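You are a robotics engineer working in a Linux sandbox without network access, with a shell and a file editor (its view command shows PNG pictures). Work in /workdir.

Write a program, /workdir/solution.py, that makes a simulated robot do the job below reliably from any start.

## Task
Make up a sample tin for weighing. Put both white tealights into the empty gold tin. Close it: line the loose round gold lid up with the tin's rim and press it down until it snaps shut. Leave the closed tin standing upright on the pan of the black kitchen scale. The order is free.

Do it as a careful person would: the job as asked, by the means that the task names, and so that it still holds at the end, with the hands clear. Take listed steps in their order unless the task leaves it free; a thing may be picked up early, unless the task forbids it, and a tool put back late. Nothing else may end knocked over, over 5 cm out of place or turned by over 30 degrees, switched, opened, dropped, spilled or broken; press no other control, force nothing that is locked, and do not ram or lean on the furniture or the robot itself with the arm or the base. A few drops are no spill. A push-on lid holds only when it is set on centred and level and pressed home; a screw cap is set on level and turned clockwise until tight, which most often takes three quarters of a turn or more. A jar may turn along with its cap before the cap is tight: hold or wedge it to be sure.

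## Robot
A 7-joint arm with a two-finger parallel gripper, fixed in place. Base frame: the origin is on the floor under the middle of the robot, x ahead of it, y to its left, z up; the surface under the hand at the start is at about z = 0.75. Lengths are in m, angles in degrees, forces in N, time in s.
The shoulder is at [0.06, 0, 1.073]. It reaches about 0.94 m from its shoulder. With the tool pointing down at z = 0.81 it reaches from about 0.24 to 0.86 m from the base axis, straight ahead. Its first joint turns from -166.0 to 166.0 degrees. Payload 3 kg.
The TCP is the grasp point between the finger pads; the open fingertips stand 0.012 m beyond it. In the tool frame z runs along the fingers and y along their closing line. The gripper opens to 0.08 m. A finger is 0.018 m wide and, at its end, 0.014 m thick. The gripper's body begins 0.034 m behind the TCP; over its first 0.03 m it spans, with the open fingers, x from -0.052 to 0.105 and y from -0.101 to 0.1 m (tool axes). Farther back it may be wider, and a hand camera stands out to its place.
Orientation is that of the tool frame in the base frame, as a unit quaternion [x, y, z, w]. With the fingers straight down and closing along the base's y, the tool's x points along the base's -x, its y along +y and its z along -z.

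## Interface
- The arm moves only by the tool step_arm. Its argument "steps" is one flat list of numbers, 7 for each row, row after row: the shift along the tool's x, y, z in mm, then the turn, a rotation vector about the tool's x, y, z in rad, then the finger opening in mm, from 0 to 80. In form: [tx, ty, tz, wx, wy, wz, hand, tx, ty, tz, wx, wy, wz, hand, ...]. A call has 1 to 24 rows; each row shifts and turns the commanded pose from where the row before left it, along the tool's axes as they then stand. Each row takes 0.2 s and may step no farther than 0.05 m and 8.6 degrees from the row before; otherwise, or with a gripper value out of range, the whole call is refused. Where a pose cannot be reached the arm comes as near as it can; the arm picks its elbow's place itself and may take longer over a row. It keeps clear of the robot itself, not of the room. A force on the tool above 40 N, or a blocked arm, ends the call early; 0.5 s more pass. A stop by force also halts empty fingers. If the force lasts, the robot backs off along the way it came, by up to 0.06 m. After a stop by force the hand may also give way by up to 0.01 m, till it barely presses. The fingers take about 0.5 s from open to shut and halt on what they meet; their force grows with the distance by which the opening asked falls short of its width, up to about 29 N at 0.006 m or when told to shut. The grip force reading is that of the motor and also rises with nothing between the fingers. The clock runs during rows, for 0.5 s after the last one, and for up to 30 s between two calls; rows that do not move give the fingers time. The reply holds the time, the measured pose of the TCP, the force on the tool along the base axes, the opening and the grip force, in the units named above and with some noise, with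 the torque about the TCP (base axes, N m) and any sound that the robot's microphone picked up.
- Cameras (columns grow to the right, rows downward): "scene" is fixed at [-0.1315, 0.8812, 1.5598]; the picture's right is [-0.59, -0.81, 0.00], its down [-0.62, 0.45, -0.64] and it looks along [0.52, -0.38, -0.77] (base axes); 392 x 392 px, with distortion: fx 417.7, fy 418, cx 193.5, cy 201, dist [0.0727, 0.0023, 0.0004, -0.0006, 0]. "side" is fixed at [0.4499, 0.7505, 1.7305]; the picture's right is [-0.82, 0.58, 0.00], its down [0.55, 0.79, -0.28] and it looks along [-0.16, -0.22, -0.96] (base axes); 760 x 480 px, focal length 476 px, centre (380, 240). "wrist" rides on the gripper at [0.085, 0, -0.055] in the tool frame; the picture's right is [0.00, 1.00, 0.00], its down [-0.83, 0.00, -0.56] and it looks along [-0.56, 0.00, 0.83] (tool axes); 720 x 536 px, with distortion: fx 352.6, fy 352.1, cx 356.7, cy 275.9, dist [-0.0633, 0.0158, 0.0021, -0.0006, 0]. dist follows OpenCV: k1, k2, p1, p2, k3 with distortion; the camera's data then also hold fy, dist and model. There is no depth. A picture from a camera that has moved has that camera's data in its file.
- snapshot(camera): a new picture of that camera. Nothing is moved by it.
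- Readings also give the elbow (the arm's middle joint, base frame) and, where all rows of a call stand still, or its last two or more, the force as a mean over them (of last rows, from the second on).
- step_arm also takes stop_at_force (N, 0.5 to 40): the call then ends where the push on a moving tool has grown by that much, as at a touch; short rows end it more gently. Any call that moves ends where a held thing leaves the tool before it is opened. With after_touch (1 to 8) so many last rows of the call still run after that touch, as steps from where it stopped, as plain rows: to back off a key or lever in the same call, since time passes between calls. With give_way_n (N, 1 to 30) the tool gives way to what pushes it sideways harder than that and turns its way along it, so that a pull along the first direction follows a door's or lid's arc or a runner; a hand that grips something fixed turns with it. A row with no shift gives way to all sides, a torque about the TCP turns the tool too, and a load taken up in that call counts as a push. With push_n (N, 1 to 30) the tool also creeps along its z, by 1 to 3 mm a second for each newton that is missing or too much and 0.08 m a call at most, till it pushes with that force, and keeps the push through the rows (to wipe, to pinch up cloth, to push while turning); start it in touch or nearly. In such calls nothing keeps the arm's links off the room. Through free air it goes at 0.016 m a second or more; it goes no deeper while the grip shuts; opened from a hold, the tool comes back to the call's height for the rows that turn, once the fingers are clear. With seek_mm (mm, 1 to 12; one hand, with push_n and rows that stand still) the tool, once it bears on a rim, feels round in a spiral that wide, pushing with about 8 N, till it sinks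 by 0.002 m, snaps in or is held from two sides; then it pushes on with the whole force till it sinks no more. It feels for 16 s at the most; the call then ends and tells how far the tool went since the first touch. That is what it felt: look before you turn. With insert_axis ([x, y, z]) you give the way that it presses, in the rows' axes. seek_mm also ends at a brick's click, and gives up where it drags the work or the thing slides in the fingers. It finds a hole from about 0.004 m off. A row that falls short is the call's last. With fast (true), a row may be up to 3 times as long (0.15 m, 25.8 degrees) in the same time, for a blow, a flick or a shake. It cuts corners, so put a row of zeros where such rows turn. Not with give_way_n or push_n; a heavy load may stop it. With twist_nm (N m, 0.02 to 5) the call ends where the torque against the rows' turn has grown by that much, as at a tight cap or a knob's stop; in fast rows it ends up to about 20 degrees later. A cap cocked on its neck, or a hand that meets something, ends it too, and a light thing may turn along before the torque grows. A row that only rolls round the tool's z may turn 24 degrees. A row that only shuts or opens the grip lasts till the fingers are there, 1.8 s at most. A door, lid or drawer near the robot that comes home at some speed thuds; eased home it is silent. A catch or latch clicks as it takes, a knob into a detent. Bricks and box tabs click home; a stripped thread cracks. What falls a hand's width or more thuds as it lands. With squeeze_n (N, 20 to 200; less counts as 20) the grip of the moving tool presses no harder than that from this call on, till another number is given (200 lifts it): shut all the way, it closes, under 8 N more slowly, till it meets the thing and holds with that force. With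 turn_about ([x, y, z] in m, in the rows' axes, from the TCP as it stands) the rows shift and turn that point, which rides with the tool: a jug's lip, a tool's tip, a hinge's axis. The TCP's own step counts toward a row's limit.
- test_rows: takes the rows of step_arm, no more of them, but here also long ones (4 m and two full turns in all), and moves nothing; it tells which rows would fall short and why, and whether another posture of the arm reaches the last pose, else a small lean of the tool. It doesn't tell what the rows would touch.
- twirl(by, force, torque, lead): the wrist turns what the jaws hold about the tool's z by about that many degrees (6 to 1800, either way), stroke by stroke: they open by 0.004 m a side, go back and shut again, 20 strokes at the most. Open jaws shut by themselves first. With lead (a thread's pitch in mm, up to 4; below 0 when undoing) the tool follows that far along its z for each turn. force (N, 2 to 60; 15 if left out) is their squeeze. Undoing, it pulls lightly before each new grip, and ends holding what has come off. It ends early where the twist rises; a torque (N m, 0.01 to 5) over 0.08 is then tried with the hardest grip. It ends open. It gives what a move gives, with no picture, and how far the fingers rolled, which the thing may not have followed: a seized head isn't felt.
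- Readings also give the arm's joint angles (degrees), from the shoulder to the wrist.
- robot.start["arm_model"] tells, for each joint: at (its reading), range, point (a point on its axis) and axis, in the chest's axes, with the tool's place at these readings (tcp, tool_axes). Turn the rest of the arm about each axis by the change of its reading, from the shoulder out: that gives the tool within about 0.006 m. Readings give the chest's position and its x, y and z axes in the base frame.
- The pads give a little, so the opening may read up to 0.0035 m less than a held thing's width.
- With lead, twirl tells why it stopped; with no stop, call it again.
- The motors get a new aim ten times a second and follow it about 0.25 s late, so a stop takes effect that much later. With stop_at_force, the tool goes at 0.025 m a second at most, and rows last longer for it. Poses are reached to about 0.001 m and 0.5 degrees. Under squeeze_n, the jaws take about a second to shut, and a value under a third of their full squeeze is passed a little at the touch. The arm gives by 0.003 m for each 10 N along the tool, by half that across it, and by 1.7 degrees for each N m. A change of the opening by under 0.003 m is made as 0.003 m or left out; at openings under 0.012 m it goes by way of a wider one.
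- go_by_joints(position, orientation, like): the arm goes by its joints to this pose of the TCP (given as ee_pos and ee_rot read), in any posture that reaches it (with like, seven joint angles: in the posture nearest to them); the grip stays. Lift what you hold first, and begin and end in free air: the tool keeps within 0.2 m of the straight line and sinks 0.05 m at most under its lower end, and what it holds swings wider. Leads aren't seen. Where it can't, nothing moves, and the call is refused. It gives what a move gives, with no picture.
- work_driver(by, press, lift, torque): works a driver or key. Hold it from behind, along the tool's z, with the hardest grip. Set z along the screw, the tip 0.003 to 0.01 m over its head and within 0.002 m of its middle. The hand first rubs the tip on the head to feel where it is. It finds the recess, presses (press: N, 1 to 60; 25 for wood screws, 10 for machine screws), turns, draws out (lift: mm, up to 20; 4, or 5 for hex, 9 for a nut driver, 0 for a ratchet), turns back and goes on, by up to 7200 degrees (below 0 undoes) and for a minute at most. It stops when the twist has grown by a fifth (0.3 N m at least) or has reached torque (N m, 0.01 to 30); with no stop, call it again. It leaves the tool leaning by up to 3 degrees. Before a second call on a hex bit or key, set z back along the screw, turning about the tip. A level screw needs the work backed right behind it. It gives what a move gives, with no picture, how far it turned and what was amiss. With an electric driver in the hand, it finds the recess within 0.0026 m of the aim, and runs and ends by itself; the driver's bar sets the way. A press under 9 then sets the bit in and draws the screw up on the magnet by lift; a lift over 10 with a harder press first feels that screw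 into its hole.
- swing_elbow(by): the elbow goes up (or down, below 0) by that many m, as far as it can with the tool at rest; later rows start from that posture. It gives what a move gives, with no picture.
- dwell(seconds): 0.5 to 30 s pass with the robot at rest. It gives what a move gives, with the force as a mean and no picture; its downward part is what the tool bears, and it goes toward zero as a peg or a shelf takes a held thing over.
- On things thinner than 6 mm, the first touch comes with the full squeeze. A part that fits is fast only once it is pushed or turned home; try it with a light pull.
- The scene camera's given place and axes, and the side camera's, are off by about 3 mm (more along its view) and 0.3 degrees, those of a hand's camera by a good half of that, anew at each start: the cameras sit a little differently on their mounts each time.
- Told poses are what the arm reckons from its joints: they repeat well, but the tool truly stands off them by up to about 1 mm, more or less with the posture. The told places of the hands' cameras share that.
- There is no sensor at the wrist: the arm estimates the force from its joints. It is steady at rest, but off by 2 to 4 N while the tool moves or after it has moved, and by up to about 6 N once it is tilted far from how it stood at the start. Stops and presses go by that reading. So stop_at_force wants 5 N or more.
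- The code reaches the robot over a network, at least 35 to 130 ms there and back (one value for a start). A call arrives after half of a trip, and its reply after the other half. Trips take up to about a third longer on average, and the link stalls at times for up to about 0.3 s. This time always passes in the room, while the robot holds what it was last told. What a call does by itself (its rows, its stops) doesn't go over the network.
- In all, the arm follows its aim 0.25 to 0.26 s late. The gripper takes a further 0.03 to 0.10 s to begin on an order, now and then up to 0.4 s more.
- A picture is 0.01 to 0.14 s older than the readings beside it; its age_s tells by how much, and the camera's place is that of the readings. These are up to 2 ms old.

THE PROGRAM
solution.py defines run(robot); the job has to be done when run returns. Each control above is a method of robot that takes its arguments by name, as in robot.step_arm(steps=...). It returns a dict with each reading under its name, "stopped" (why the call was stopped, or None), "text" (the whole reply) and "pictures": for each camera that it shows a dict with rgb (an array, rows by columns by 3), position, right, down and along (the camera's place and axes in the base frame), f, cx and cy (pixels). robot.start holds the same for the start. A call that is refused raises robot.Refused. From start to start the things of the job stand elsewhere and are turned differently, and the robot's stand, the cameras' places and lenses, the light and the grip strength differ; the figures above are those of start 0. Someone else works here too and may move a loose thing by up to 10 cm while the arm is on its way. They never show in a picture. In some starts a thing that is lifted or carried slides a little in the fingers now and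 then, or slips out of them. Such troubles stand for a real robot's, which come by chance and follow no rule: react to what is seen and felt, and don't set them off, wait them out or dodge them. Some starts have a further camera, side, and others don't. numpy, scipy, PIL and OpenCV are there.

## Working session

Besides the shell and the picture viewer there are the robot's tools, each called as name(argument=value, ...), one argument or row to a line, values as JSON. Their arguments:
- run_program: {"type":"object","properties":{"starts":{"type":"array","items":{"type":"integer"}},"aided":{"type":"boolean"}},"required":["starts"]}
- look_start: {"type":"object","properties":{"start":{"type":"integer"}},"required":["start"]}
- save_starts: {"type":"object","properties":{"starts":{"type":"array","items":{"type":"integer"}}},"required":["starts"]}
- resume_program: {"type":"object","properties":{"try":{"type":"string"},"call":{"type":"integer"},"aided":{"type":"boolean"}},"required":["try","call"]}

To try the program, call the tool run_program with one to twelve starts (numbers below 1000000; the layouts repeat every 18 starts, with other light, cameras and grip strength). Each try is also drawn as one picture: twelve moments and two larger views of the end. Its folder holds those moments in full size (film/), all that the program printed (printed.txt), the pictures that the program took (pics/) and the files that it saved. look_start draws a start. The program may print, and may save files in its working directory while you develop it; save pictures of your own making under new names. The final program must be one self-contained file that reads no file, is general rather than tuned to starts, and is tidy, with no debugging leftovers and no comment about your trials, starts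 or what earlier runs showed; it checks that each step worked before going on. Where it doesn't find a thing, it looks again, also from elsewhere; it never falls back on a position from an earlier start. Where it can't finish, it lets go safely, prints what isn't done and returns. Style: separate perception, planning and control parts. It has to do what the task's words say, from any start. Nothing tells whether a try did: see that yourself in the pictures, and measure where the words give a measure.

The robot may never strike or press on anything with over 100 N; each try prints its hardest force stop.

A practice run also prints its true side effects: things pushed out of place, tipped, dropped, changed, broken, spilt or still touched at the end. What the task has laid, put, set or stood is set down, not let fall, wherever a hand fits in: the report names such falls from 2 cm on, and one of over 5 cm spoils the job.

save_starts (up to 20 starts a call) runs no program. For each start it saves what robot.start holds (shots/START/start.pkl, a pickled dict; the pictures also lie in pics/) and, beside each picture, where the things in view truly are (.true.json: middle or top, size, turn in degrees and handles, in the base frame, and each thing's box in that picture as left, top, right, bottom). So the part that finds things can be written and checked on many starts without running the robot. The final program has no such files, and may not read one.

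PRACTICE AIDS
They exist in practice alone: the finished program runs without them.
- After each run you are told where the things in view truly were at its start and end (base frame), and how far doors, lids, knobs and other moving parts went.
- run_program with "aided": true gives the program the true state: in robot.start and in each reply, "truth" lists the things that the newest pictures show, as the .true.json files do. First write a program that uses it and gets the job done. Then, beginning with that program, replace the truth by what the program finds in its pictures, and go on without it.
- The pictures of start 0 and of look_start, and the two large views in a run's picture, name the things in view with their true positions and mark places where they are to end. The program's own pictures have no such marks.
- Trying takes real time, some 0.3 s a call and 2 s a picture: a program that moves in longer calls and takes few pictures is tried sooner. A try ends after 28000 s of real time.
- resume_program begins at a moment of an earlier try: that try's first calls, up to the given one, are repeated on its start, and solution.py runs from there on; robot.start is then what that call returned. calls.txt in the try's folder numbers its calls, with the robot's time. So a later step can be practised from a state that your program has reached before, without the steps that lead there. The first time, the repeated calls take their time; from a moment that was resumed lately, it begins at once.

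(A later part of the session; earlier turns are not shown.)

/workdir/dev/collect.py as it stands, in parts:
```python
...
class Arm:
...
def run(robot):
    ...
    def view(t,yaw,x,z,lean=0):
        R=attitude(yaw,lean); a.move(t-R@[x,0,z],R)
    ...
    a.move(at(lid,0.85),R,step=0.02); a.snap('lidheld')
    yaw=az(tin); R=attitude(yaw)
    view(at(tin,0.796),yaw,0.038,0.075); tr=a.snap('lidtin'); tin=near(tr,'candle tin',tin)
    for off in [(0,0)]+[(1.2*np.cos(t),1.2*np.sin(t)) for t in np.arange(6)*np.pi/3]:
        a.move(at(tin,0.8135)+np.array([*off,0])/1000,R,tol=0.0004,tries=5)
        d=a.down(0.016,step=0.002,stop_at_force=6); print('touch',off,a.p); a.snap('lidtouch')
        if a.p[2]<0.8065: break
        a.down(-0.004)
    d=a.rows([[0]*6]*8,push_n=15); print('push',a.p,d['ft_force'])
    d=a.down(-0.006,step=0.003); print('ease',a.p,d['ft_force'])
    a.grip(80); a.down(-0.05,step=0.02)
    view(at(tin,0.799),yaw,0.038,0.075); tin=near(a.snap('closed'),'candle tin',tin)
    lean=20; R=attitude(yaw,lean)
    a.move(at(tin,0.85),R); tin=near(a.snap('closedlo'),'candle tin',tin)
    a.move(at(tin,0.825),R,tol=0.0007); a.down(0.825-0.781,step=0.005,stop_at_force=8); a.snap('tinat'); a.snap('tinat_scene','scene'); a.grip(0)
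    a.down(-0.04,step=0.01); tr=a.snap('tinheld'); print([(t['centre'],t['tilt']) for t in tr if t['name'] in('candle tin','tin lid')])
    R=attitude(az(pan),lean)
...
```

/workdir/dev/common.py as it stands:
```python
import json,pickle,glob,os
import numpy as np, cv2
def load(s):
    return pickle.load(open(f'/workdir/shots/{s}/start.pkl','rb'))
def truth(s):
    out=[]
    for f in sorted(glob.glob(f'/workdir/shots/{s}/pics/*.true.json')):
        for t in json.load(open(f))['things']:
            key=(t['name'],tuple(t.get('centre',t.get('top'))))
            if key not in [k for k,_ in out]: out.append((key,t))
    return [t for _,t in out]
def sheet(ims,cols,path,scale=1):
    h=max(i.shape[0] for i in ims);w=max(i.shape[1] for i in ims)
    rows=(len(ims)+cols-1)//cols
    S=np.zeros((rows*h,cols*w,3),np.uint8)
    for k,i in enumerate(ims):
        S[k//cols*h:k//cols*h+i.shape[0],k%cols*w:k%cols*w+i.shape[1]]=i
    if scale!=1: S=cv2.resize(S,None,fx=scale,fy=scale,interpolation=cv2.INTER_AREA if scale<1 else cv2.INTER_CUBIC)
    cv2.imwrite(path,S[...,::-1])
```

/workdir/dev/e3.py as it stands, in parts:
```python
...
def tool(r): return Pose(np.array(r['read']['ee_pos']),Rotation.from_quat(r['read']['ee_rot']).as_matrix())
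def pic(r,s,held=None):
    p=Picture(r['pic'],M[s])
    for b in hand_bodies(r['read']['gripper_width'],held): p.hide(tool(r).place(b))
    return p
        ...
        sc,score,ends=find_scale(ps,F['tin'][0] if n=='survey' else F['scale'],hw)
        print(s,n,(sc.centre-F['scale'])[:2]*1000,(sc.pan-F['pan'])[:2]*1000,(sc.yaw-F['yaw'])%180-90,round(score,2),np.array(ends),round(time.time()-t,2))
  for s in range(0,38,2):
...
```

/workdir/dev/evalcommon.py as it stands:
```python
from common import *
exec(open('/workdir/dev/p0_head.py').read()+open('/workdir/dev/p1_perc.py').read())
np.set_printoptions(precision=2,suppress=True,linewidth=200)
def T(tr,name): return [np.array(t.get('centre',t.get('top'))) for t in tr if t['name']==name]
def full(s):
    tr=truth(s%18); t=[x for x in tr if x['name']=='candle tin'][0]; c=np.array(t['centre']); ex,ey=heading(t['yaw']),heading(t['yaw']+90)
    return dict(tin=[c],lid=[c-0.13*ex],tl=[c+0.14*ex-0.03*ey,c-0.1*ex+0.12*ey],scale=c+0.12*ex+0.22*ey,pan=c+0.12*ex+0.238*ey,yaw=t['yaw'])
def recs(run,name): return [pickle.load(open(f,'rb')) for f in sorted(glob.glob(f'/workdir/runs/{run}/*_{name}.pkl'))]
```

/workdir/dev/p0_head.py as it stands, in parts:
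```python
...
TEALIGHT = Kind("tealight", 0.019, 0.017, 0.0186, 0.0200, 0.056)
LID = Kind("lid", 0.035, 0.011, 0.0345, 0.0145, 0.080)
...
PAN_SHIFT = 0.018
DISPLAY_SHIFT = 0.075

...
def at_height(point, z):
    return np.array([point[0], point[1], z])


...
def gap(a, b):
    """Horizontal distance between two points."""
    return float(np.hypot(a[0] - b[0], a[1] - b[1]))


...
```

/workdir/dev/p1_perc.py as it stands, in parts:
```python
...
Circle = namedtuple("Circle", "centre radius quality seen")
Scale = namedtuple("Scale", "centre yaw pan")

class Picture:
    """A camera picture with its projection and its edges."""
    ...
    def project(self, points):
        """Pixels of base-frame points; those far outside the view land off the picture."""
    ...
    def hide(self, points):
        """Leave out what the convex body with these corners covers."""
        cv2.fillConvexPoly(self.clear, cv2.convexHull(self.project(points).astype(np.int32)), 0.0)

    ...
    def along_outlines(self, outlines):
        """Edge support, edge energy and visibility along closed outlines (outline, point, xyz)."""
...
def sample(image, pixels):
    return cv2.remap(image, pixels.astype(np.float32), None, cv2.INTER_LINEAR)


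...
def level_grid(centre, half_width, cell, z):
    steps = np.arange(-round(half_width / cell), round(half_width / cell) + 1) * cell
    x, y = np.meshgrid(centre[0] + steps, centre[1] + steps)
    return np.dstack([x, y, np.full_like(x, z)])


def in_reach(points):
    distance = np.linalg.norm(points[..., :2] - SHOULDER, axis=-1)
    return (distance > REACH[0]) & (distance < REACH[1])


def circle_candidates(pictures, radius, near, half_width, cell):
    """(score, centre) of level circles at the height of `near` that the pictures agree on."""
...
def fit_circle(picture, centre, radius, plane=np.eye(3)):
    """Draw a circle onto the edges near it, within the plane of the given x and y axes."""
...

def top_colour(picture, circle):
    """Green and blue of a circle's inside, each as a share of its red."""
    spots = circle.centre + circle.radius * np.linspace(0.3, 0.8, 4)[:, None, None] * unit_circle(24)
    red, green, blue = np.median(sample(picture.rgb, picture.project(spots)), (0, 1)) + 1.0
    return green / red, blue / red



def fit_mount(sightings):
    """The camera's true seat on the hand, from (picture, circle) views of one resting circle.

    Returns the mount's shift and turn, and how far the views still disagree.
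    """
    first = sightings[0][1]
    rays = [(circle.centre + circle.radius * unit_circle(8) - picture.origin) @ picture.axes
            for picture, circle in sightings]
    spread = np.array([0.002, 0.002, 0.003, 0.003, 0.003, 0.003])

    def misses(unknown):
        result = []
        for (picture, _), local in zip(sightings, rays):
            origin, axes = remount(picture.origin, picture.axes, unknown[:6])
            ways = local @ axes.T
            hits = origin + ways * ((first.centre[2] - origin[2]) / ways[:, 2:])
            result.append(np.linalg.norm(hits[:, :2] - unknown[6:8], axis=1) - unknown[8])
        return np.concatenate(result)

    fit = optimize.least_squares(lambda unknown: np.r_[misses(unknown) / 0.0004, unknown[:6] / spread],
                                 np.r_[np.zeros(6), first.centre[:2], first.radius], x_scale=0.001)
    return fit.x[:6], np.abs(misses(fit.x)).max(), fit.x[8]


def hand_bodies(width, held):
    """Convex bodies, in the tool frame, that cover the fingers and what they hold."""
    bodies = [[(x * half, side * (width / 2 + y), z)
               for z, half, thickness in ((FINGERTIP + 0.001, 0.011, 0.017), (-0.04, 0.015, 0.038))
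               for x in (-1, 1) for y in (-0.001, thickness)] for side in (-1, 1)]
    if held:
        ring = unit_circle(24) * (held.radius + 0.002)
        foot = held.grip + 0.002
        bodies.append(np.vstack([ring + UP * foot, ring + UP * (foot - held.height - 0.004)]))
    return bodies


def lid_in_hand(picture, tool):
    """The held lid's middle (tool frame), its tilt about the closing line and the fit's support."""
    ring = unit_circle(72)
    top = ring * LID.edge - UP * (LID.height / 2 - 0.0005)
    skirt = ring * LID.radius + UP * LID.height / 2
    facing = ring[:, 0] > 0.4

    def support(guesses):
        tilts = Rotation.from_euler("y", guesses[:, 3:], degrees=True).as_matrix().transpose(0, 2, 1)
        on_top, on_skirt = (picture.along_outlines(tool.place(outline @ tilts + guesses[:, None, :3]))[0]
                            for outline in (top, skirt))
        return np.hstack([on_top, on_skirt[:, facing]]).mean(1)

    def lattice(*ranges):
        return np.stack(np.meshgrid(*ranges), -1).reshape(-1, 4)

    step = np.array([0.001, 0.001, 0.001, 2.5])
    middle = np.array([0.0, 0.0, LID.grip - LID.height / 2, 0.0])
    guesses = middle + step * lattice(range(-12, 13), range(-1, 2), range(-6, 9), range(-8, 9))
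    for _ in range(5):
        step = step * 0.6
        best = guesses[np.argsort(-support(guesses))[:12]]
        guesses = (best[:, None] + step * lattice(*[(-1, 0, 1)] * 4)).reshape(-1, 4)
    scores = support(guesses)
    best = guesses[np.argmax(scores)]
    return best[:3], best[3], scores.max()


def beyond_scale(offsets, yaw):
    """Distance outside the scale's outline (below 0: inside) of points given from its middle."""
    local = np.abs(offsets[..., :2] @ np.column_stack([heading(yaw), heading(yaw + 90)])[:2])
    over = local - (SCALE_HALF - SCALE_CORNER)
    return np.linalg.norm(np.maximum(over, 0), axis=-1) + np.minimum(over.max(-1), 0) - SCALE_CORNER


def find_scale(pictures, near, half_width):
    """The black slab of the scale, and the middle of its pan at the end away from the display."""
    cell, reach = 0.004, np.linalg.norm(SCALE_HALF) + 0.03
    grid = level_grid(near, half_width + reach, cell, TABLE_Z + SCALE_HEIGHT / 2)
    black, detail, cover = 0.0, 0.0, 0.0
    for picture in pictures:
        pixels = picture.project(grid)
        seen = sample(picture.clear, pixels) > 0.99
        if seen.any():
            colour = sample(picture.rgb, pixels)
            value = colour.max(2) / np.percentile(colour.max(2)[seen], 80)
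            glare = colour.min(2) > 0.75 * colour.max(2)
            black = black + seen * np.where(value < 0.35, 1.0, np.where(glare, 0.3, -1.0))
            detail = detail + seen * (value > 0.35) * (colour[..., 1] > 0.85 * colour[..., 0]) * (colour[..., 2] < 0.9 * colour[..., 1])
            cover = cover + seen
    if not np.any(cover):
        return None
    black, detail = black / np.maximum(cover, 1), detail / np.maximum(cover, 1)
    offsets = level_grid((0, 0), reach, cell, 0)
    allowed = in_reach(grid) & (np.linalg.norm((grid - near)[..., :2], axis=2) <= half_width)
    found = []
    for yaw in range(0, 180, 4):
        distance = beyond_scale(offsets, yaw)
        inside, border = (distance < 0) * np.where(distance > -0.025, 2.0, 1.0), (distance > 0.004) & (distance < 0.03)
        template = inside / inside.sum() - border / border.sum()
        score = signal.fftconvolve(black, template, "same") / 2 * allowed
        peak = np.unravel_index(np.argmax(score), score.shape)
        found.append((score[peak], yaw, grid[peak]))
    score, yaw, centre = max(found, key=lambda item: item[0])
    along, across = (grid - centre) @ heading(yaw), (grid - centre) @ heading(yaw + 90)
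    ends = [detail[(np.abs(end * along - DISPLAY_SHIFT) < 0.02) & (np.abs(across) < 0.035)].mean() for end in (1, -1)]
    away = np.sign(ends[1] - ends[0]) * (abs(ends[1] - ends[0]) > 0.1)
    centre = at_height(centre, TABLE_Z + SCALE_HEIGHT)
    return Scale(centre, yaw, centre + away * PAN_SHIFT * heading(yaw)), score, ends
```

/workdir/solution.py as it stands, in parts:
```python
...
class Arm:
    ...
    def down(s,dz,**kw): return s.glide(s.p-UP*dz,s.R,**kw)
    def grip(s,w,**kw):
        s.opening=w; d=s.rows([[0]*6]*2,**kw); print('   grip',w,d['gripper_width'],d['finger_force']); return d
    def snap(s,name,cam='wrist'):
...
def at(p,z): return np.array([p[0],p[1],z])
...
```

View /workdir/dev/a.png

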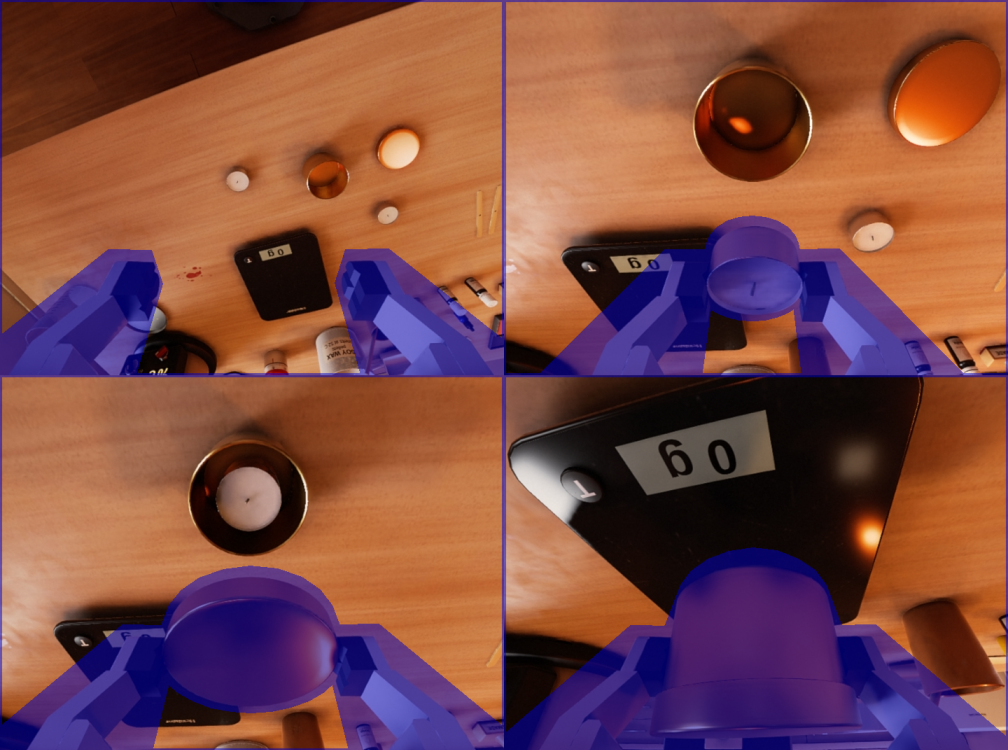

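```bash
cd /workdir/dev; python - <<'E'
s=open('p1_perc.py').read()
s=s.replace("detail = detail + seen * (value > 0.35) * (colour[..., 1] > 0.85 * colour[..., 0]) * (colour[..., 2] < 0.9 * colour[..., 1])","detail = detail + seen * np.sqrt(sample(picture.edges, pixels)[..., 3])")
s=s.replace("away = np.sign(ends[1] - ends[0]) * (abs(ends[1] - ends[0]) > 0.1)","away = np.sign(ends[1] - ends[0]) * (max(ends) > 2 * min(ends))")
s=s.replace("DISPLAY_SHIFT) < 0.02)","DISPLAY_SHIFT) < 0.015)")
open('p1_perc.py','w').write(s)
s=open('p0_head.py').read()
s=s.replace('DISPLAY_SHIFT = 0.075','DISPLAY_SHIFT = 0.072')
open('p0_head.py','w').write(s)
E
sed -i 's/np.array(ends)/np.array(ends)*100/' e3.py; python e3.py | tail -34
cat > e4.py <<'E'
from e3 import *
for s in (17,11,15,7,16):
    for n,h in (('tltin',TEALIGHT),('inside',None),('lidtin',LID)):
        for r in recs(f'007_start{s}',n):
            p=pic(r,s,h); tin=T(r['truth'],'candle tin')[0]; o=''
            for k in (1,2):
                c=circle_candidates([p],TEALIGHT.edge,at_height(tin,0.754+k*0.017),0.015,0.0007)
                for sc,x in c[:1]:
                    f=fit_circle(p,x,TEALIGHT.edge); o+=f' | {k}: {sc:.2f} r{f.radius*1000:.1f} q{f.quality:.2f} {np.array(top_colour(p,f))} {(f.centre-tin)[:2]*1000}'
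            print(s,n,[((q-tin)[:2]*1000).round().tolist() for q in T(r['truth'],'tealight') if gap(q,tin)<0.02 and q[2]<0.8],o)
E
python e4.py
```

```text
17 survey [0. 0.] [ 0.63 -0.01] -2.0 0.89 [ 1.46 26.91] 0.3
17 scaleheld [4. 4.] [3.37 3.99] 2.0 0.47 [0.   5.88] 0.07
17 final [4. 0.] [ 3.37 -0.01] 2.0 0.72 [ 4.52 16.58] 0.07
11 survey [3.58 1.29] [3.8  1.07] -1.0 0.9 [ 2.09 26.89] 0.29
11 scaleheld [4. 0.] [ 4.22 -0.22] -1.0 0.44 [0.   6.64] 0.07
11 final [4. 0.] [ 4.22 -0.22] -1.0 0.76 [ 2.16 14.73] 0.07
15 survey [0. 0.] [0. 0.] 0.0 0.92 [ 4.5  20.63] 0.29
15 scaleheld [ 0. -4.] [ 0. -4.] 0.0 0.45 [0.   9.45] 0.08
15 final [ 0. -4.] [ 0. -4.] 0.0 0.74 [ 5.98 20.89] 0.07
7 survey [0. 0.] [-0.63 -0.01] 2.0 0.89 [ 1.81 33.1 ] 0.31
7 scaleheld [0. 4.] [-0.63  3.99] 2.0 0.43 [0.   7.15] 0.07
7 final [4. 0.] [ 3.37 -0.01] 2.0 0.73 [ 5.   17.39] 0.07
16 survey [4. 0.] [ 4.63 -0.01] -2.0 0.91 [ 3.35 23.4 ] 0.29
16 scaleheld [4. 0.] [ 3.37 -0.01] 2.0 0.46 [ 0.   18.47] 0.07
16 final [4. 0.] [ 3.37 -0.01] 2.0 0.72 [ 5.15 15.35] 0.07
0 scene [8. 2.] [7.37 1.99] 2.0 0.88 [10.72 26.04]
2 scene [-4. -6.] [-4.63 -6.01] 2.0 0.94 [ 9.05 26.69]
4 scene [ 8. -2.] [ 8.63 -2.01] -2.0 0.65 [ 5.96 23.65]
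6 scene [-2. -4.] [ -2. -22.] -2.0 0.88 [31.66 25.64]
8 scene [ 2. -6.] [ 2.63 -6.01] -2.0 0.57 [ 8.45 32.08]
10 scene [-2.  6.] [-2.63  5.99] 2.0 0.88 [ 1.58 29.93]
12 scene [ 6. -2.] [ 6.63 -2.01] -2.0 0.91 [ 4.99 25.84]
14 scene [-6.  6.] [-5.37  5.99] -2.0 0.93 [ 5.56 25.31]
16 scene [ 2. -6.] [ 1.37 -6.01] 2.0 0.7 [ 2.03 36.64]
18 scene [8. 2.] [7.37 1.99] 2.0 0.93 [ 4.19 36.06]
20 scene [0. 2.] [0.63 1.99] -2.0 0.87 [ 5.35 22.98]
22 scene [0. 2.] [-0.63  1.99] 2.0 0.51 [ 7.78 26.76]
24 scene [ 6. -8.] [ 5.37 -8.01] 2.0 0.86 [ 4.57 27.52]
26 scene [-6.  2.] [-5.37  1.99] -2.0 0.9 [ 5.91 26.8 ]
28 scene [10. -6.] [ 9.37 -6.01] 2.0 0.81 [11.41 26.09]
30 scene [2. 2.] [2.63 1.99] -2.0 0.86 [11.47 24.77]
32 scene [ -2. -14.] [ -1.37 -14.01] -2.0 0.74 [ 4.68 27.96]
34 scene [  6. -10.] [  6.63 -10.01] -2.0 0.93 [ 5.59 25.26]
36 scene [16.  2.] [16.63  1.99] -2.0 0.93 [ 5.29 27.31]
17 tltin []  | 1: 0.15 r18.1 q0.34 [0.35 0.09] [  2.25 -13.48] | 2: 0.19 r19.4 q0.42 [0.35 0.09] [ -0.28 -12.04]
17 tltin [[-4.0, 5.0]]  | 1: 0.44 r19.1 q0.98 [0.63 0.38] [-4.22  4.32] | 2: 0.31 r18.8 q0.58 [0.59 0.33] [-6.61 -3.09]
17 inside [[-4.0, 5.0]]  | 1: 0.44 r19.2 q0.95 [0.61 0.36] [-4.47  4.49] | 2: 0.36 r17.3 q0.93 [0.61 0.36] [-4.13  3.86]
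17 inside [[-5.0, 5.0], [-3.0, 1.0]]  | 1: 0.31 r19.6 q0.60 [0.79 0.74] [-6.02 -0.1 ] | 2: 0.54 r19.1 q0.98 [0.79 0.74] [-3.98  0.69]
17 lidtin [[-5.0, 5.0], [-3.0, 1.0]]  | 1: 0.29 r19.5 q0.53 [0.79 0.74] [-3.46  4.52] | 2: 0.44 r19.3 q1.00 [0.78 0.73] [-3.5   0.48]
11 tltin []  | 1: 0.18 r18.8 q0.35 [0.39 0.1 ] [-1.03 -9.77] | 2: 0.19 r18.9 q0.35 [0.34 0.07] [-4.32  0.99]
11 tltin [[0.0, 2.0]]  | 1: 0.49 r19.0 q0.93 [0.53 0.26] [1.06 1.79] | 2: 0.33 r18.5 q0.60 [0.54 0.26] [-4.54 -2.75]
11 inside [[0.0, 2.0]]  | 1: 0.56 r18.9 q0.97 [0.55 0.38] [0.93 1.83] | 2: 0.30 r17.7 q0.78 [0.55 0.37] [0.96 0.76]
11 inside [[0.0, 2.0], [1.0, 1.0]]  | 1: 0.29 r20.9 q1.00 [0.81 0.78] [1.68 0.6 ] | 2: 0.66 r18.9 q1.00 [0.81 0.78] [1.48 0.54]
11 lidtin [[0.0, 2.0], [1.0, 1.0]]  | 1: 0.26 r21.1 q0.99 [0.78 0.7 ] [5.6  4.45] | 2: 0.59 r19.0 q1.00 [0.78 0.69] [1.36 0.6 ]
15 tltin []  | 1: 0.15 r18.4 q0.37 [0.35 0.09] [-12.2   -3.68] | 2: 0.15 r19.3 q0.42 [0.34 0.08] [-12.84  -0.74]
15 tltin [[0.0, -1.0]]  | 1: 0.39 r19.2 q0.99 [0.53 0.25] [-0.34 -0.94] | 2: 0.28 r18.4 q0.57 [0.52 0.25] [-6.66  0.59]
15 inside [[0.0, -1.0]]  | 1: 0.39 r19.1 q0.89 [0.56 0.31] [-0.87 -0.51] | 2: 0.25 r17.2 q0.91 [0.56 0.31] [-0.72 -0.49]
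15 inside [[0.0, -1.0], [-5.0, 4.0]]  | 1: 0.28 r20.0 q0.56 [0.77 0.71] [-8.1   5.02] | 2: 0.45 r19.3 q1.00 [0.77 0.71] [-5.97  3.51]
15 lidtin [[0.0, -1.0], [-5.0, 4.0]]  | 1: 0.28 r19.9 q0.55 [0.76 0.69] [0.05 4.35] | 2: 0.40 r19.3 q0.97 [0.76 0.69] [-6.17  3.77]
7 tltin []  | 1: 0.16 r18.0 q0.33 [0.37 0.1 ] [  3.43 -11.87] | 2: 0.17 r19.7 q0.44 [0.36 0.09] [  0.41 -10.14]
7 tltin [[0.0, 0.0]]  | 1: 0.50 r19.0 q1.00 [0.57 0.32] [-0.19  1.2 ] | 2: 0.35 r18.5 q0.63 [0.57 0.32] [-1.8  -5.61]
7 inside [[0.0, 0.0]]  | 1: 0.49 r19.1 q0.99 [0.57 0.33] [-0.38  0.93] | 2: 0.28 r17.2 q0.98 [0.57 0.33] [-0.4  1.1]
7 inside [[1.0, 1.0], [0.0, -1.0]]  | 1: 0.31 r20.2 q0.57 [0.81 0.77] [-1.96  0.62] | 2: 0.53 r19.0 q0.98 [0.8  0.76] [-0.97  0.08]
7 lidtin [[1.0, 1.0], [0.0, -1.0]]  | 1: 0.28 r19.7 q0.53 [0.81 0.77] [-1.01  4.43] | 2: 0.52 r19.1 q1.00 [0.8  0.75] [-0.68  0.12]
16 tltin []  | 1: 0.15 r18.3 q0.36 [0.35 0.1 ] [  5.73 -10.09] | 2: 0.16 r19.4 q0.41 [0.35 0.1 ] [  1.78 -11.19]
16 tltin [[-3.0, 2.0]]  | 1: 0.58 r18.9 q0.97 [0.58 0.32] [-2.03  1.54] | 2: 0.32 r18.4 q0.61 [0.57 0.32] [-2.89 -5.58]
16 inside [[-3.0, 2.0]]  | 1: 0.59 r18.7 q0.96 [0.64 0.43] [-2.08  1.51] | 2: 0.32 r17.8 q0.64 [0.63 0.41] [-0.75  1.07]
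16 inside [[-3.0, 2.0], [-1.0, 1.0]]  | 1: 0.30 r20.9 q0.99 [0.79 0.76] [-0.29  1.72] | 2: 0.59 r18.9 q0.99 [0.79 0.76] [-0.24  1.56]
16 lidtin [[-3.0, 2.0], [-1.0, 1.0]]  | 1: 0.29 r19.7 q0.55 [0.78 0.73] [-1.29  6.32] | 2: 0.57 r19.0 q0.99 [0.78 0.72] [-0.47  1.57]
```

```bash
cd /workdir/dev; python - <<'E'
s=open('p1_perc.py').read()
a=s.index('def top_colour'); b=s.index('def fit_mount')
s=s[:a]+'''def is_white(picture, circle):
    spots = circle.centre + circle.radius * np.linspace(0.3, 0.8, 4)[:, None, None] * unit_circle(24)
    pixels = picture.project(spots)
    colours = sample(picture.rgb, pixels)[sample(picture.clear, pixels) > 0.99] + 1.0
    return len(colours) > 0 and np.median(colours[:, 2] / colours[:, 0]) > 0.5


def matches(circle, radius):
    return circle.seen > 0.4 and circle.quality > 0.72 and abs(circle.radius - radius) < 0.0013


def find_round(picture, kind, near, half_width):
    """Top circles of the things of this kind around `near`, at its height."""
    circles = [fit_circle(picture, centre, kind.edge)
               for _, centre in circle_candidates([picture], kind.edge, near, half_width, 0.001)]
    return [circle for circle in circles
            if matches(circle, kind.edge) and (kind is not TEALIGHT or is_white(picture, circle))]


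def likely_places(pictures, kind, near, half_width):
    """(score, top middle) of what may be things of this kind in pictures taken from afar."""
    candidates = circle_candidates(pictures, kind.edge, near, half_width, 0.0015)
    return [(score, centre) for score, centre in candidates if score > 0.3]


def work_bearing(picture):
    """The azimuth at which a fixed camera shows the round things of the job, if it shows any."""
    angles = []
    for kind in (TEALIGHT, OPEN_TIN):
        middle = at_height(SHOULDER, TABLE_Z + kind.height)
        angles += [azimuth(centre) for _, centre in circle_candidates([picture], kind.edge, middle, REACH[1], 0.002)[:2]]
    return float(np.median(angles)) if angles else None


def count_tealights(picture, rim):
    """How many tealights are stacked in the open tin, from the height of the topmost one."""
    fits = []
    for count in (1, 2):
        top = rim + UP * (TIN_FLOOR + count * TEALIGHT.height - OPEN_TIN.height)
        for _, centre in circle_candidates([picture], TEALIGHT.radius, top, 0.015, 0.0007)[:1]:
            circle = fit_circle(picture, centre, TEALIGHT.radius)
            if matches(circle, TEALIGHT.radius):
                fits.append((circle.quality - 200 * abs(circle.radius - TEALIGHT.radius), count))
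    return max(fits)[1] if fits else 0


def rim_is_at(picture, rim):
    """Whether the part of the tin's rim that the hand leaves in view is where it was."""
    circle = fit_circle(picture, rim, OPEN_TIN.edge)
    return circle.quality > 0.55 and gap(circle.centre, rim) < 0.005


def tin_has_risen(picture, foot, rise):
    """Whether the tin's lower edge shows `rise` above the place where it stood, and not there."""
    ring = unit_circle(72)
    facing = ring @ (picture.origin - foot) > 0.7 * gap(picture.origin, foot)

    def support(height):
        levels = height + np.linspace(-0.004, 0.004, 33)
        outlines = foot + ring * OPEN_TIN.radius + levels[:, None, None] * UP
        return np.sqrt(picture.along_outlines(outlines)[1][:, facing].max(0)).mean()

    return support(rise) > support(0.0)


'''+s[b:]
s=s.replace("return fit.x[:6], np.abs(misses(fit.x)).max(), fit.x[8]","return fit.x[:6], np.abs(misses(fit.x)).max()")
a=s.index('def hand_bodies'); b=s.index('def lid_in_hand')
s=s[:a]+'''def hide_hand(picture, tool, width, hold):
    """Leave the fingers and what they hold out of a picture of the hand's camera."""
    sections = ((FINGERTIP + 0.001, 0.011, 0.017), (-0.04, 0.015, 0.038))
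    for side in (-1, 1):
        picture.hide(tool.place([(x, side * (width / 2 + y), z) for z, half, thickness in sections
                                 for x in (-half, half) for y in (-0.001, thickness)]))
    if hold:
        ring = hold.foot + unit_circle(24) * (hold.kind.radius + 0.002)
        picture.hide(hold.frame(tool).place(np.vstack([ring + UP * 0.002, ring - UP * (hold.kind.height + 0.002)])))


'''+s[b:]
s=s.replace('''def lid_in_hand(picture, tool):
    """The held lid's middle (tool frame), its tilt about the closing line and the fit's support."""''','''def lid_in_hand(picture, frame):
    """The held lid's middle in the hold's frame and its tilt about the closing line, if it shows."""''')
s=s.replace("along_outlines(tool.place(outline","along_outlines(frame.place(outline")
s=s.replace("    return best[:3], best[3], scores.max()","    return LidPose(best[:3], best[3]) if scores.max() > 0.35 else None")
s=s.replace('''Scale = namedtuple("Scale", "centre yaw pan")''','''LidPose = namedtuple("LidPose", "middle tilt")
Scale = namedtuple("Scale", "centre yaw pan score")''')
a=s.index('def find_scale')
s=s[:a]+'''def scale_evidence(pictures, grid):
    """Per grid point: how black it is (-1..1, 0 where unseen) and how much fine detail it shows."""
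    black, detail, cover = (np.zeros(grid.shape[:2]) for _ in range(3))
    for picture in pictures:
        pixels = picture.project(grid)
        seen = sample(picture.clear, pixels) > 0.99
        if seen.any():
            colour = sample(picture.rgb, pixels)
            value = colour.max(2)
            dark = value < 0.35 * np.percentile(value[seen], 80)
            glare = colour.min(2) > 0.75 * value
            black += seen * np.where(dark, 1.0, np.where(glare, 0.3, -1.0))
            detail += seen * np.sqrt(sample(picture.edges, pixels)[..., 3])
            cover += seen
    return black / np.maximum(cover, 1), detail / np.maximum(cover, 1)


def find_scale(pictures, near, half_width):
    """The black slab of the scale, with the middle of its pan toward the end without the display."""
    cell, extent = 0.004, np.linalg.norm(SCALE_HALF) + 0.03
    grid = level_grid(near, half_width + extent, cell, TABLE_Z + SCALE_HEIGHT / 2)
    black, detail = scale_evidence(pictures, grid)
    offsets = level_grid((0, 0), extent, cell, 0)
    allowed = in_reach(grid) & (np.linalg.norm((grid - near)[..., :2], axis=2) <= half_width)
    fits = []
    for yaw in range(0, 180, 4):
        distance = beyond_scale(offsets, yaw)
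        inside = (distance < 0) * np.where(distance > -0.025, 2.0, 1.0)
        border = (distance > 0.004) & (distance < 0.03)
        score = signal.fftconvolve(black, inside / inside.sum() - border / border.sum(), "same") / 2 * allowed
        peak = np.unravel_index(np.argmax(score), score.shape)
        fits.append((score[peak], yaw, grid[peak]))
    score, yaw, centre = max(fits, key=lambda fit: fit[0])
    if score < 0.3:
        return None
    along, across = (grid - centre) @ heading(yaw), (grid - centre) @ heading(yaw + 90)
    front, back = (detail[(np.abs(end * along - DISPLAY_SHIFT) < 0.015) & (np.abs(across) < 0.035)].mean()
                   for end in (1, -1))
    shift = PAN_SHIFT * np.sign(back - front) * (max(front, back) > 2 * min(front, back))
    centre = at_height(centre, PAN_Z)
    return Scale(centre, yaw, centre + shift * heading(yaw), score)


'''
open('p1_perc.py','w').write(s)
E
cat > p0_head.py <<'E'
"""Make up a sample tin: two tealights in, the lid snapped on, the tin stood on the scale.

Lengths are in metres and angles in degrees, in the robot's base frame unless said otherwise.
"""
from collections import namedtuple

import cv2
import numpy as np
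from scipy import ndimage, optimize, signal
from scipy.spatial.transform import Rotation

# ----------------------------------------------------------------------------
# Measures and geometry
# ----------------------------------------------------------------------------

TABLE_Z = 0.75
UP = np.array([0.0, 0.0, 1.0])

# A round thing. `edge` is the radius of the circle that its top shows in a picture, `grip` the
# height of the TCP over its foot when it is held, `opening` that of the fingers on the way to it.
Kind = namedtuple("Kind", "name radius height edge grip opening")
TEALIGHT = Kind("tealight", 0.019, 0.017, 0.0187, 0.0200, 0.056)
LID = Kind("lid", 0.035, 0.011, 0.0345, 0.0145, 0.080)
OPEN_TIN = Kind("open tin", 0.033, 0.046, 0.0315, 0.0280, 0.080)
CLOSED_TIN = Kind("closed tin", 0.035, 0.049, 0.0343, 0.0280, 0.080)
TIN_FLOOR = 0.004
LID_OVERLAP = 0.007

SCALE_HALF = np.array([0.110, 0.085])
SCALE_CORNER = 0.02
SCALE_HEIGHT = 0.018
PAN_Z = TABLE_Z + SCALE_HEIGHT
PAN_SHIFT = 0.018
DISPLAY_SHIFT = 0.072

SHOULDER = np.array([0.06, 0.0])
REACH = (0.20, 0.92)
FINGERTIP = 0.012
FULL_OPENING = 0.08


class Setback(Exception):
    """A step did not work and may be tried again."""


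class Missing(Setback):
    """A thing was found nowhere."""


class Pose(namedtuple("Pose", "position axes")):
    """A frame: its origin, and its axes as the columns of a matrix."""

    def place(self, points):
        """Base-frame places of points given in this frame."""
        return self.position + np.asarray(points) @ self.axes.T

    def raised(self, height):
        return Pose(self.position + UP * height, self.axes)


class Hold(namedtuple("Hold", "kind lean foot source")):
    """A thing in the hand.

    `lean` is the tool's lean at which it is level, `foot` the middle of its underside in the
    hold's frame, and `source` the place where it stood.
    """

    def frame(self, tool):
        """The frame at the TCP whose z runs down the thing's axis."""
        return Pose(tool.position, tool.axes @ about_y(self.lean))


def about_y(angle):
    return Rotation.from_euler("y", angle, degrees=True).as_matrix()


def at_height(point, z):
    return np.array([point[0], point[1], z])


def heading(angle):
    return np.array([np.cos(np.radians(angle)), np.sin(np.radians(angle)), 0.0])


def azimuth(point):
    return float(np.degrees(np.arctan2(point[1] - SHOULDER[1], point[0] - SHOULDER[0])))


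def gap(a, b):
    """Horizontal distance between two points."""
    return float(np.hypot(a[0] - b[0], a[1] - b[1]))


def unit_circle(count):
    return np.array([heading(angle) for angle in np.arange(count) * 360.0 / count])


E
cat > p2_plan.py <<'E'
# ----------------------------------------------------------------------------
# Planning
# ----------------------------------------------------------------------------

TRAVEL_Z = 0.845
LEANS = (0, 7, 14, 20)

# Where a thing is put in the tool frame to be looked at.
SPOT_BELOW = np.array([0.0, 0.0, 0.13])
SPOT_BESIDE_LOAD = np.array([0.038, 0.0, 0.075])
SPOT_WHOLE_SCALE = np.array([-0.03, 0.0, 0.19])

# Views of one circle that pin down the camera's seat: spot, turn of the hand, lean.
MOUNT_VIEWS = (((0.01, 0.0, 0.10), 70, 0), ((-0.04, 0.0, 0.06), 0, -15), (SPOT_BESIDE_LOAD, -70, 0))

# The lid is tipped, hooked over the far side of the rim and rolled level, which centres the tin
# under it. Per step: its far edge beyond the rim (mm), that edge over the rim (mm), its tip.
HOOK_STEPS = ((4, 10, 10), (4, -1.5, 10), (3.5, -3, 10), (2, -3.5, 10), (0.5, -3.5, 10), (-1, -3.8, 10),
              (-2.5, -4.2, 10), (-3.5, -4.5, 8.5), (-4.3, -4.5, 7), (-5, -4.5, 5.5), (-5.7, -4.5, 4),
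              (-6.4, -4.5, 2.7), (-7, -4.5, 1.3), (-7.5, -4.5, 0))


def attitude(yaw, lean=0.0):
    """Tool axes with the fingers down, the camera facing `yaw` and the tips leaning that way."""
    return Rotation.from_euler("z", yaw, degrees=True).as_matrix() @ about_y(180 - lean)


def viewing_pose(target, spot, turn=0.0, lean=0.0):
    axes = attitude(azimuth(target) + turn, lean)
    return Pose(target - axes @ spot, axes)


def survey_pose(bearing):
    """A pose high over the table, and a plain elbow-up posture for it."""
    pose = Pose(at_height(SHOULDER, 1.08) + 0.42 * heading(bearing), attitude(bearing, -8))
    return pose, [bearing, -18, 0, 135, 0, 71, 0]


def tucked_pose(bearing):
    """A pose and posture with the hand drawn in, so that the arm can swing round its base."""
    pose = Pose(at_height(SHOULDER, 1.22) + 0.13 * heading(bearing), attitude(bearing))
    return pose, [bearing, -65, 0, 140, 0, 100, 0]


def carrying_pose(hold, foot, yaw, tip=0.0):
    """The tool pose that has the held thing's foot at a place, with its far side tipped down."""
    return Pose(foot - attitude(yaw, -tip) @ hold.foot, attitude(yaw, hold.lean - tip))


def hook_path(hold, rim):
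    yaw = azimuth(rim)
    path = []
    for beyond, over, tip in HOOK_STEPS:
        far_edge = rim + heading(yaw) * (OPEN_TIN.radius + beyond / 1000) + UP * over / 1000
        foot = far_edge + attitude(yaw, -tip)[:, 0] * (LID.radius - 0.001)
        path.append(carrying_pose(hold, foot, yaw, tip))
    return path


def scale_top(scale):
    """Points all over the top of the scale."""
    grid = level_grid(scale.centre, np.linalg.norm(SCALE_HALF), 0.005, PAN_Z)
    return grid[beyond_scale(grid - scale.centre, scale.yaw) < 0.003]


def clearance(pose, opening, tops):
    """Room between the open hand and things that reach up to the given points."""
    local = (tops - pose.position) @ pose.axes
    local[:, 1] = np.abs(local[:, 1])
    boxes = (((-0.011, opening / 2, -1), (0.011, opening / 2 + 0.017, FINGERTIP)),
             ((-0.015, opening / 2, -1), (0.015, opening / 2 + 0.038, -FINGERTIP)),
             ((-0.052, 0.0, -1), (0.105, 0.101, -0.034)))
    return min(np.linalg.norm(local - np.clip(local, low, high), axis=1).min(initial=1.0) for low, high in boxes)


def grasp_poses(kind, top, lean, tops):
    """Poses to take a thing in; those that leave room to its neighbours with the least turn come first."""
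    position = top + UP * (kind.grip - kind.height)
    poses = {turn: Pose(position, attitude(azimuth(top) + turn, lean)) for turn in range(-90, 91, 15)}
    order = sorted(poses, key=lambda turn: 2e-5 * abs(turn) - min(clearance(poses[turn], kind.opening, tops), 0.015))
    return [poses[turn] for turn in order]


E
cat > p3_ctrl.py <<'E'
# ----------------------------------------------------------------------------
# Control
# ----------------------------------------------------------------------------

ROWS_PER_CALL = 24
TURN_PER_ROW = np.radians(8.0)


def rows_between(start, end, stride):
    """Equal steps, each in the tool's axes as they then stand, that lead from one pose to another."""
    turn = Rotation.from_matrix(start.axes.T @ end.axes).as_rotvec()
    shift = end.position - start.position
    count = int(np.ceil(max(np.linalg.norm(shift) / stride, np.linalg.norm(turn) / TURN_PER_ROW, 1)))
    axes = [start.axes @ Rotation.from_rotvec(turn * done / count).as_matrix() for done in range(count)]
    return [np.r_[1000 * shift @ now, turn] / count for now in axes]


class Arm:
    """Checked moves of the arm and the gripper."""

    def __init__(self, robot):
        self.robot = robot
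        self.opening = FULL_OPENING
        self.hold = None
        self.heard = ""
        self._read(robot.start)

    def _read(self, reply):
        self.pose = Pose(np.array(reply["ee_pos"], float), Rotation.from_quat(reply["ee_rot"]).as_matrix())
        self.width = reply["gripper_width"]
        self.base_angle = reply["joint angles"][0]
        self.heard += str(reply.get("heard") or "")
        if self.hold and not self._fingers_on(self.hold.kind):
            lost, self.hold = self.hold, None
            raise Slip(lost.kind, self.pose.position)
        return reply["stopped"]

    def _fingers_on(self, kind):
        return -0.010 < self.width - 2 * kind.radius < 0.004

    def _rows(self, poses, stride):
        return [row for start, end in zip([self.pose, *poses], poses) for row in rows_between(start, end, stride)]

    def _steps(self, rows):
        return [float(value) for row in rows for value in (*row, 1000 * self.opening)]

    def _run(self, rows, **options):
        """Send rows; gives why they were stopped, or None."""
        for first in range(0, len(rows), ROWS_PER_CALL):
            stopped = self._read(self.robot.step_arm(steps=self._steps(rows[first:first + ROWS_PER_CALL]), **options))
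            if stopped:
                return stopped
        return None

    def can_reach(self, poses):
        rows = [np.r_[1000 * (end.position - start.position) @ start.axes,
                      Rotation.from_matrix(start.axes.T @ end.axes).as_rotvec()]
                for start, end in zip([self.pose, *poses], poses)]
        return "would fall short" not in self.robot.test_rows(steps=self._steps(rows))["text"]

    def swing(self, pose, posture):
        """Go by the joints; gives whether the robot found a way."""
        try:
            stopped = self._read(self.robot.go_by_joints(
                position=pose.position.tolist(), orientation=Rotation.from_matrix(pose.axes).as_quat().tolist(),
                like=[float(angle) for angle in posture]))
        except self.robot.Refused:
            return False
        return not stopped

    def move(self, poses, tolerance=0.003):
        """Go through free air; gives how far from the last pose the tool ends."""
        for _ in range(3):
            stopped = self._run(self._rows(poses, 0.025 if self.hold else 0.035))
            if stopped:
                raise Setback(f"the arm was stopped ({stopped})")
            poses = poses[-1:]
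            miss = np.linalg.norm(self.pose.position - poses[0].position)
            if miss < tolerance:
                break
        return miss

    def travel(self, goal, tolerance=0.003, height=TRAVEL_Z):
        """Go to a pose, crossing the table no lower than `height`."""
        over = [pose.raised(height - pose.position[2]) for pose in (self.pose, goal) if pose.position[2] < height]
        return self.move((over if gap(self.pose.position, goal.position) > 0.02 else []) + [goal], tolerance)

    def line_up(self, goal, height=TRAVEL_Z):
        if self.travel(goal, 0.0008, height) > 0.0025:
            raise Setback("the hand cannot get to its place")

    def rise(self, height):
        self.move([self.pose.raised(height)])

    def feel(self, poses, force):
        """Go slowly; gives whether the tool met something on the way."""
        return bool(self._run(self._rows(poses, 0.004), stop_at_force=force))

    def press(self, force):
        """Push along the fingers with this force, then ease off."""
        self._run(np.zeros((8, 6)), push_n=force)
        self._run(self._rows([self.pose.raised(0.00035 * force)], 0.003))

    def open(self, opening=FULL_OPENING):
        self.hold, self.opening = None, opening
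        self._run(np.zeros((2, 6)))

    def grip(self, hold):
        self.opening = 0.0
        self._run(np.zeros((2, 6)))
        if not self._fingers_on(hold.kind):
            self.open(hold.kind.opening)
            raise Setback(f"the fingers missed the {hold.kind.name}")
        self.hold = hold

    def load_foot(self):
        """Where the underside of the held thing is."""
        return self.hold.frame(self.pose).place(self.hold.foot)


E
python - <<'E'
s=open('/workdir/dev/p0_head.py').read()
s=s.replace('''class Pose(''','''class Slip(Setback):
    """A held thing left the fingers."""

    def __init__(self, kind, place):
        super().__init__(f"the {kind.name} slipped out of the fingers")
        self.kind, self.place = kind, place


class Pose(''',1)
open('/workdir/dev/p0_head.py','w').write(s)
E
cat > p4_job.py <<'E'
# ----------------------------------------------------------------------------
# Looking for things
# ----------------------------------------------------------------------------

CENTRED = 0.012
STRAY = 0.13


class Lookout:
    """Takes the hand's camera to the things and keeps track of where they were last seen."""

    def __init__(self, robot, arm):
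        self.robot, self.arm = robot, arm
        self.mount = np.zeros(6)
        self.places = {TEALIGHT: [], LID: [], OPEN_TIN: [], CLOSED_TIN: []}
        self.scale = None
        self.shot = self.picture = None
        bearing = work_bearing(Picture(robot.start["pictures"]["scene"]))
        self.bearing = azimuth(arm.pose.position) if bearing is None else bearing

    def look(self):
        self.shot = self.robot.snapshot(camera="wrist")["pictures"]["wrist"]
        self.picture = Picture(self.shot, self.mount)
        hide_hand(self.picture, self.arm.pose, self.arm.width, self.arm.hold)
        return self.picture

    def with_hand(self):
        """The last picture, with the fingers and their load left in."""
        return Picture(self.shot, self.mount)

    def take_stock(self):
        """Note the likeliest places of all things, from the first survey that shows a tin."""
        for pictures, middle in self._surveys():
            self.scale = find_scale(pictures, middle, 0.5)
            taken = []
            for kind, count in ((OPEN_TIN, 1), (LID, 1), (TEALIGHT, 2)):
                found = likely_places(pictures, kind, at_height(middle, TABLE_Z + kind.height), 0.45)
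                self.places[kind] = [top for _, top in found if all(gap(top, other) > 0.04 for other in taken)][:count]
                taken += self.places[kind]
            if self.places[OPEN_TIN]:
                return
        raise Missing("no open tin is to be seen")

    def calibrate(self):
        """Find the camera's true seat on the hand by viewing the tin's rim from several sides."""
        rim = self.locate(OPEN_TIN)
        sightings = [(self.picture, fit_circle(self.picture, rim, OPEN_TIN.edge))]
        for spot, turn, lean in MOUNT_VIEWS:
            self.arm.travel(viewing_pose(rim, spot, turn, lean))
            sightings += [(self.picture, circle) for circle in find_round(self.look(), OPEN_TIN, rim, 0.015)[:1]]
        mount, disagreement = fit_mount(sightings)
        if len(sightings) < 3 or disagreement > 0.0012:
            raise Setback("the views of the tin disagree")
        self.mount = mount

    def locate(self, kind):
        """The middle of a thing's top, measured from close by; it is sought where it has gone."""
        known = sorted(self.places[kind], key=lambda place: gap(place, self.arm.pose.position))
        top = self._visit(kind, [place + shift * heading(azimuth(place)) for place in known for shift in (0, -0.07, 0.07)])
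        if top is None:
            top = self._search(kind)
        self.forget(kind, top)
        self.places[kind].append(top)
        return top

    def remeasure(self, kind, top):
        """The same thing once more, from where the hand is now."""
        circles = find_round(self.look(), kind, top, CENTRED)
        if not circles:
            raise Setback(f"the {kind.name} is no longer where it was")
        return circles[0].centre

    def locate_scale(self):
        """The scale, seen whole from above."""
        for guess in self._scale_guesses():
            for _ in range(3):
                self.arm.travel(viewing_pose(guess.centre, SPOT_WHOLE_SCALE, lean=10))
                scale = find_scale([self.look()], guess.centre, STRAY)
                if scale is None:
                    break
                if gap(scale.centre, guess.centre) < 0.03 and scale.score > 0.5:
                    self.scale = scale
                    return scale
                guess = scale
        raise Missing("the scale is not to be seen")

    def forget(self, kind, place):
        """Drop the noted place of this kind that is nearest to the given one."""
        self.places[kind] = sorted(self.places[kind], key=lambda noted: gap(noted, place))[1:]

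    def neighbours(self, top):
        """Points on the tops of all known things but the one at `top`."""
        tops = [place + kind.radius * unit_circle(24)
                for kind, places in self.places.items() for place in places if gap(place, top) > CENTRED]
        return np.vstack(tops + [scale_top(self.scale) if self.scale else np.empty((0, 3))])

    def _surveys(self):
        """Pairs of pictures from high up with the middle of what they show, the likeliest side first."""
        for offset in (0, -55, 55, -110, 110):
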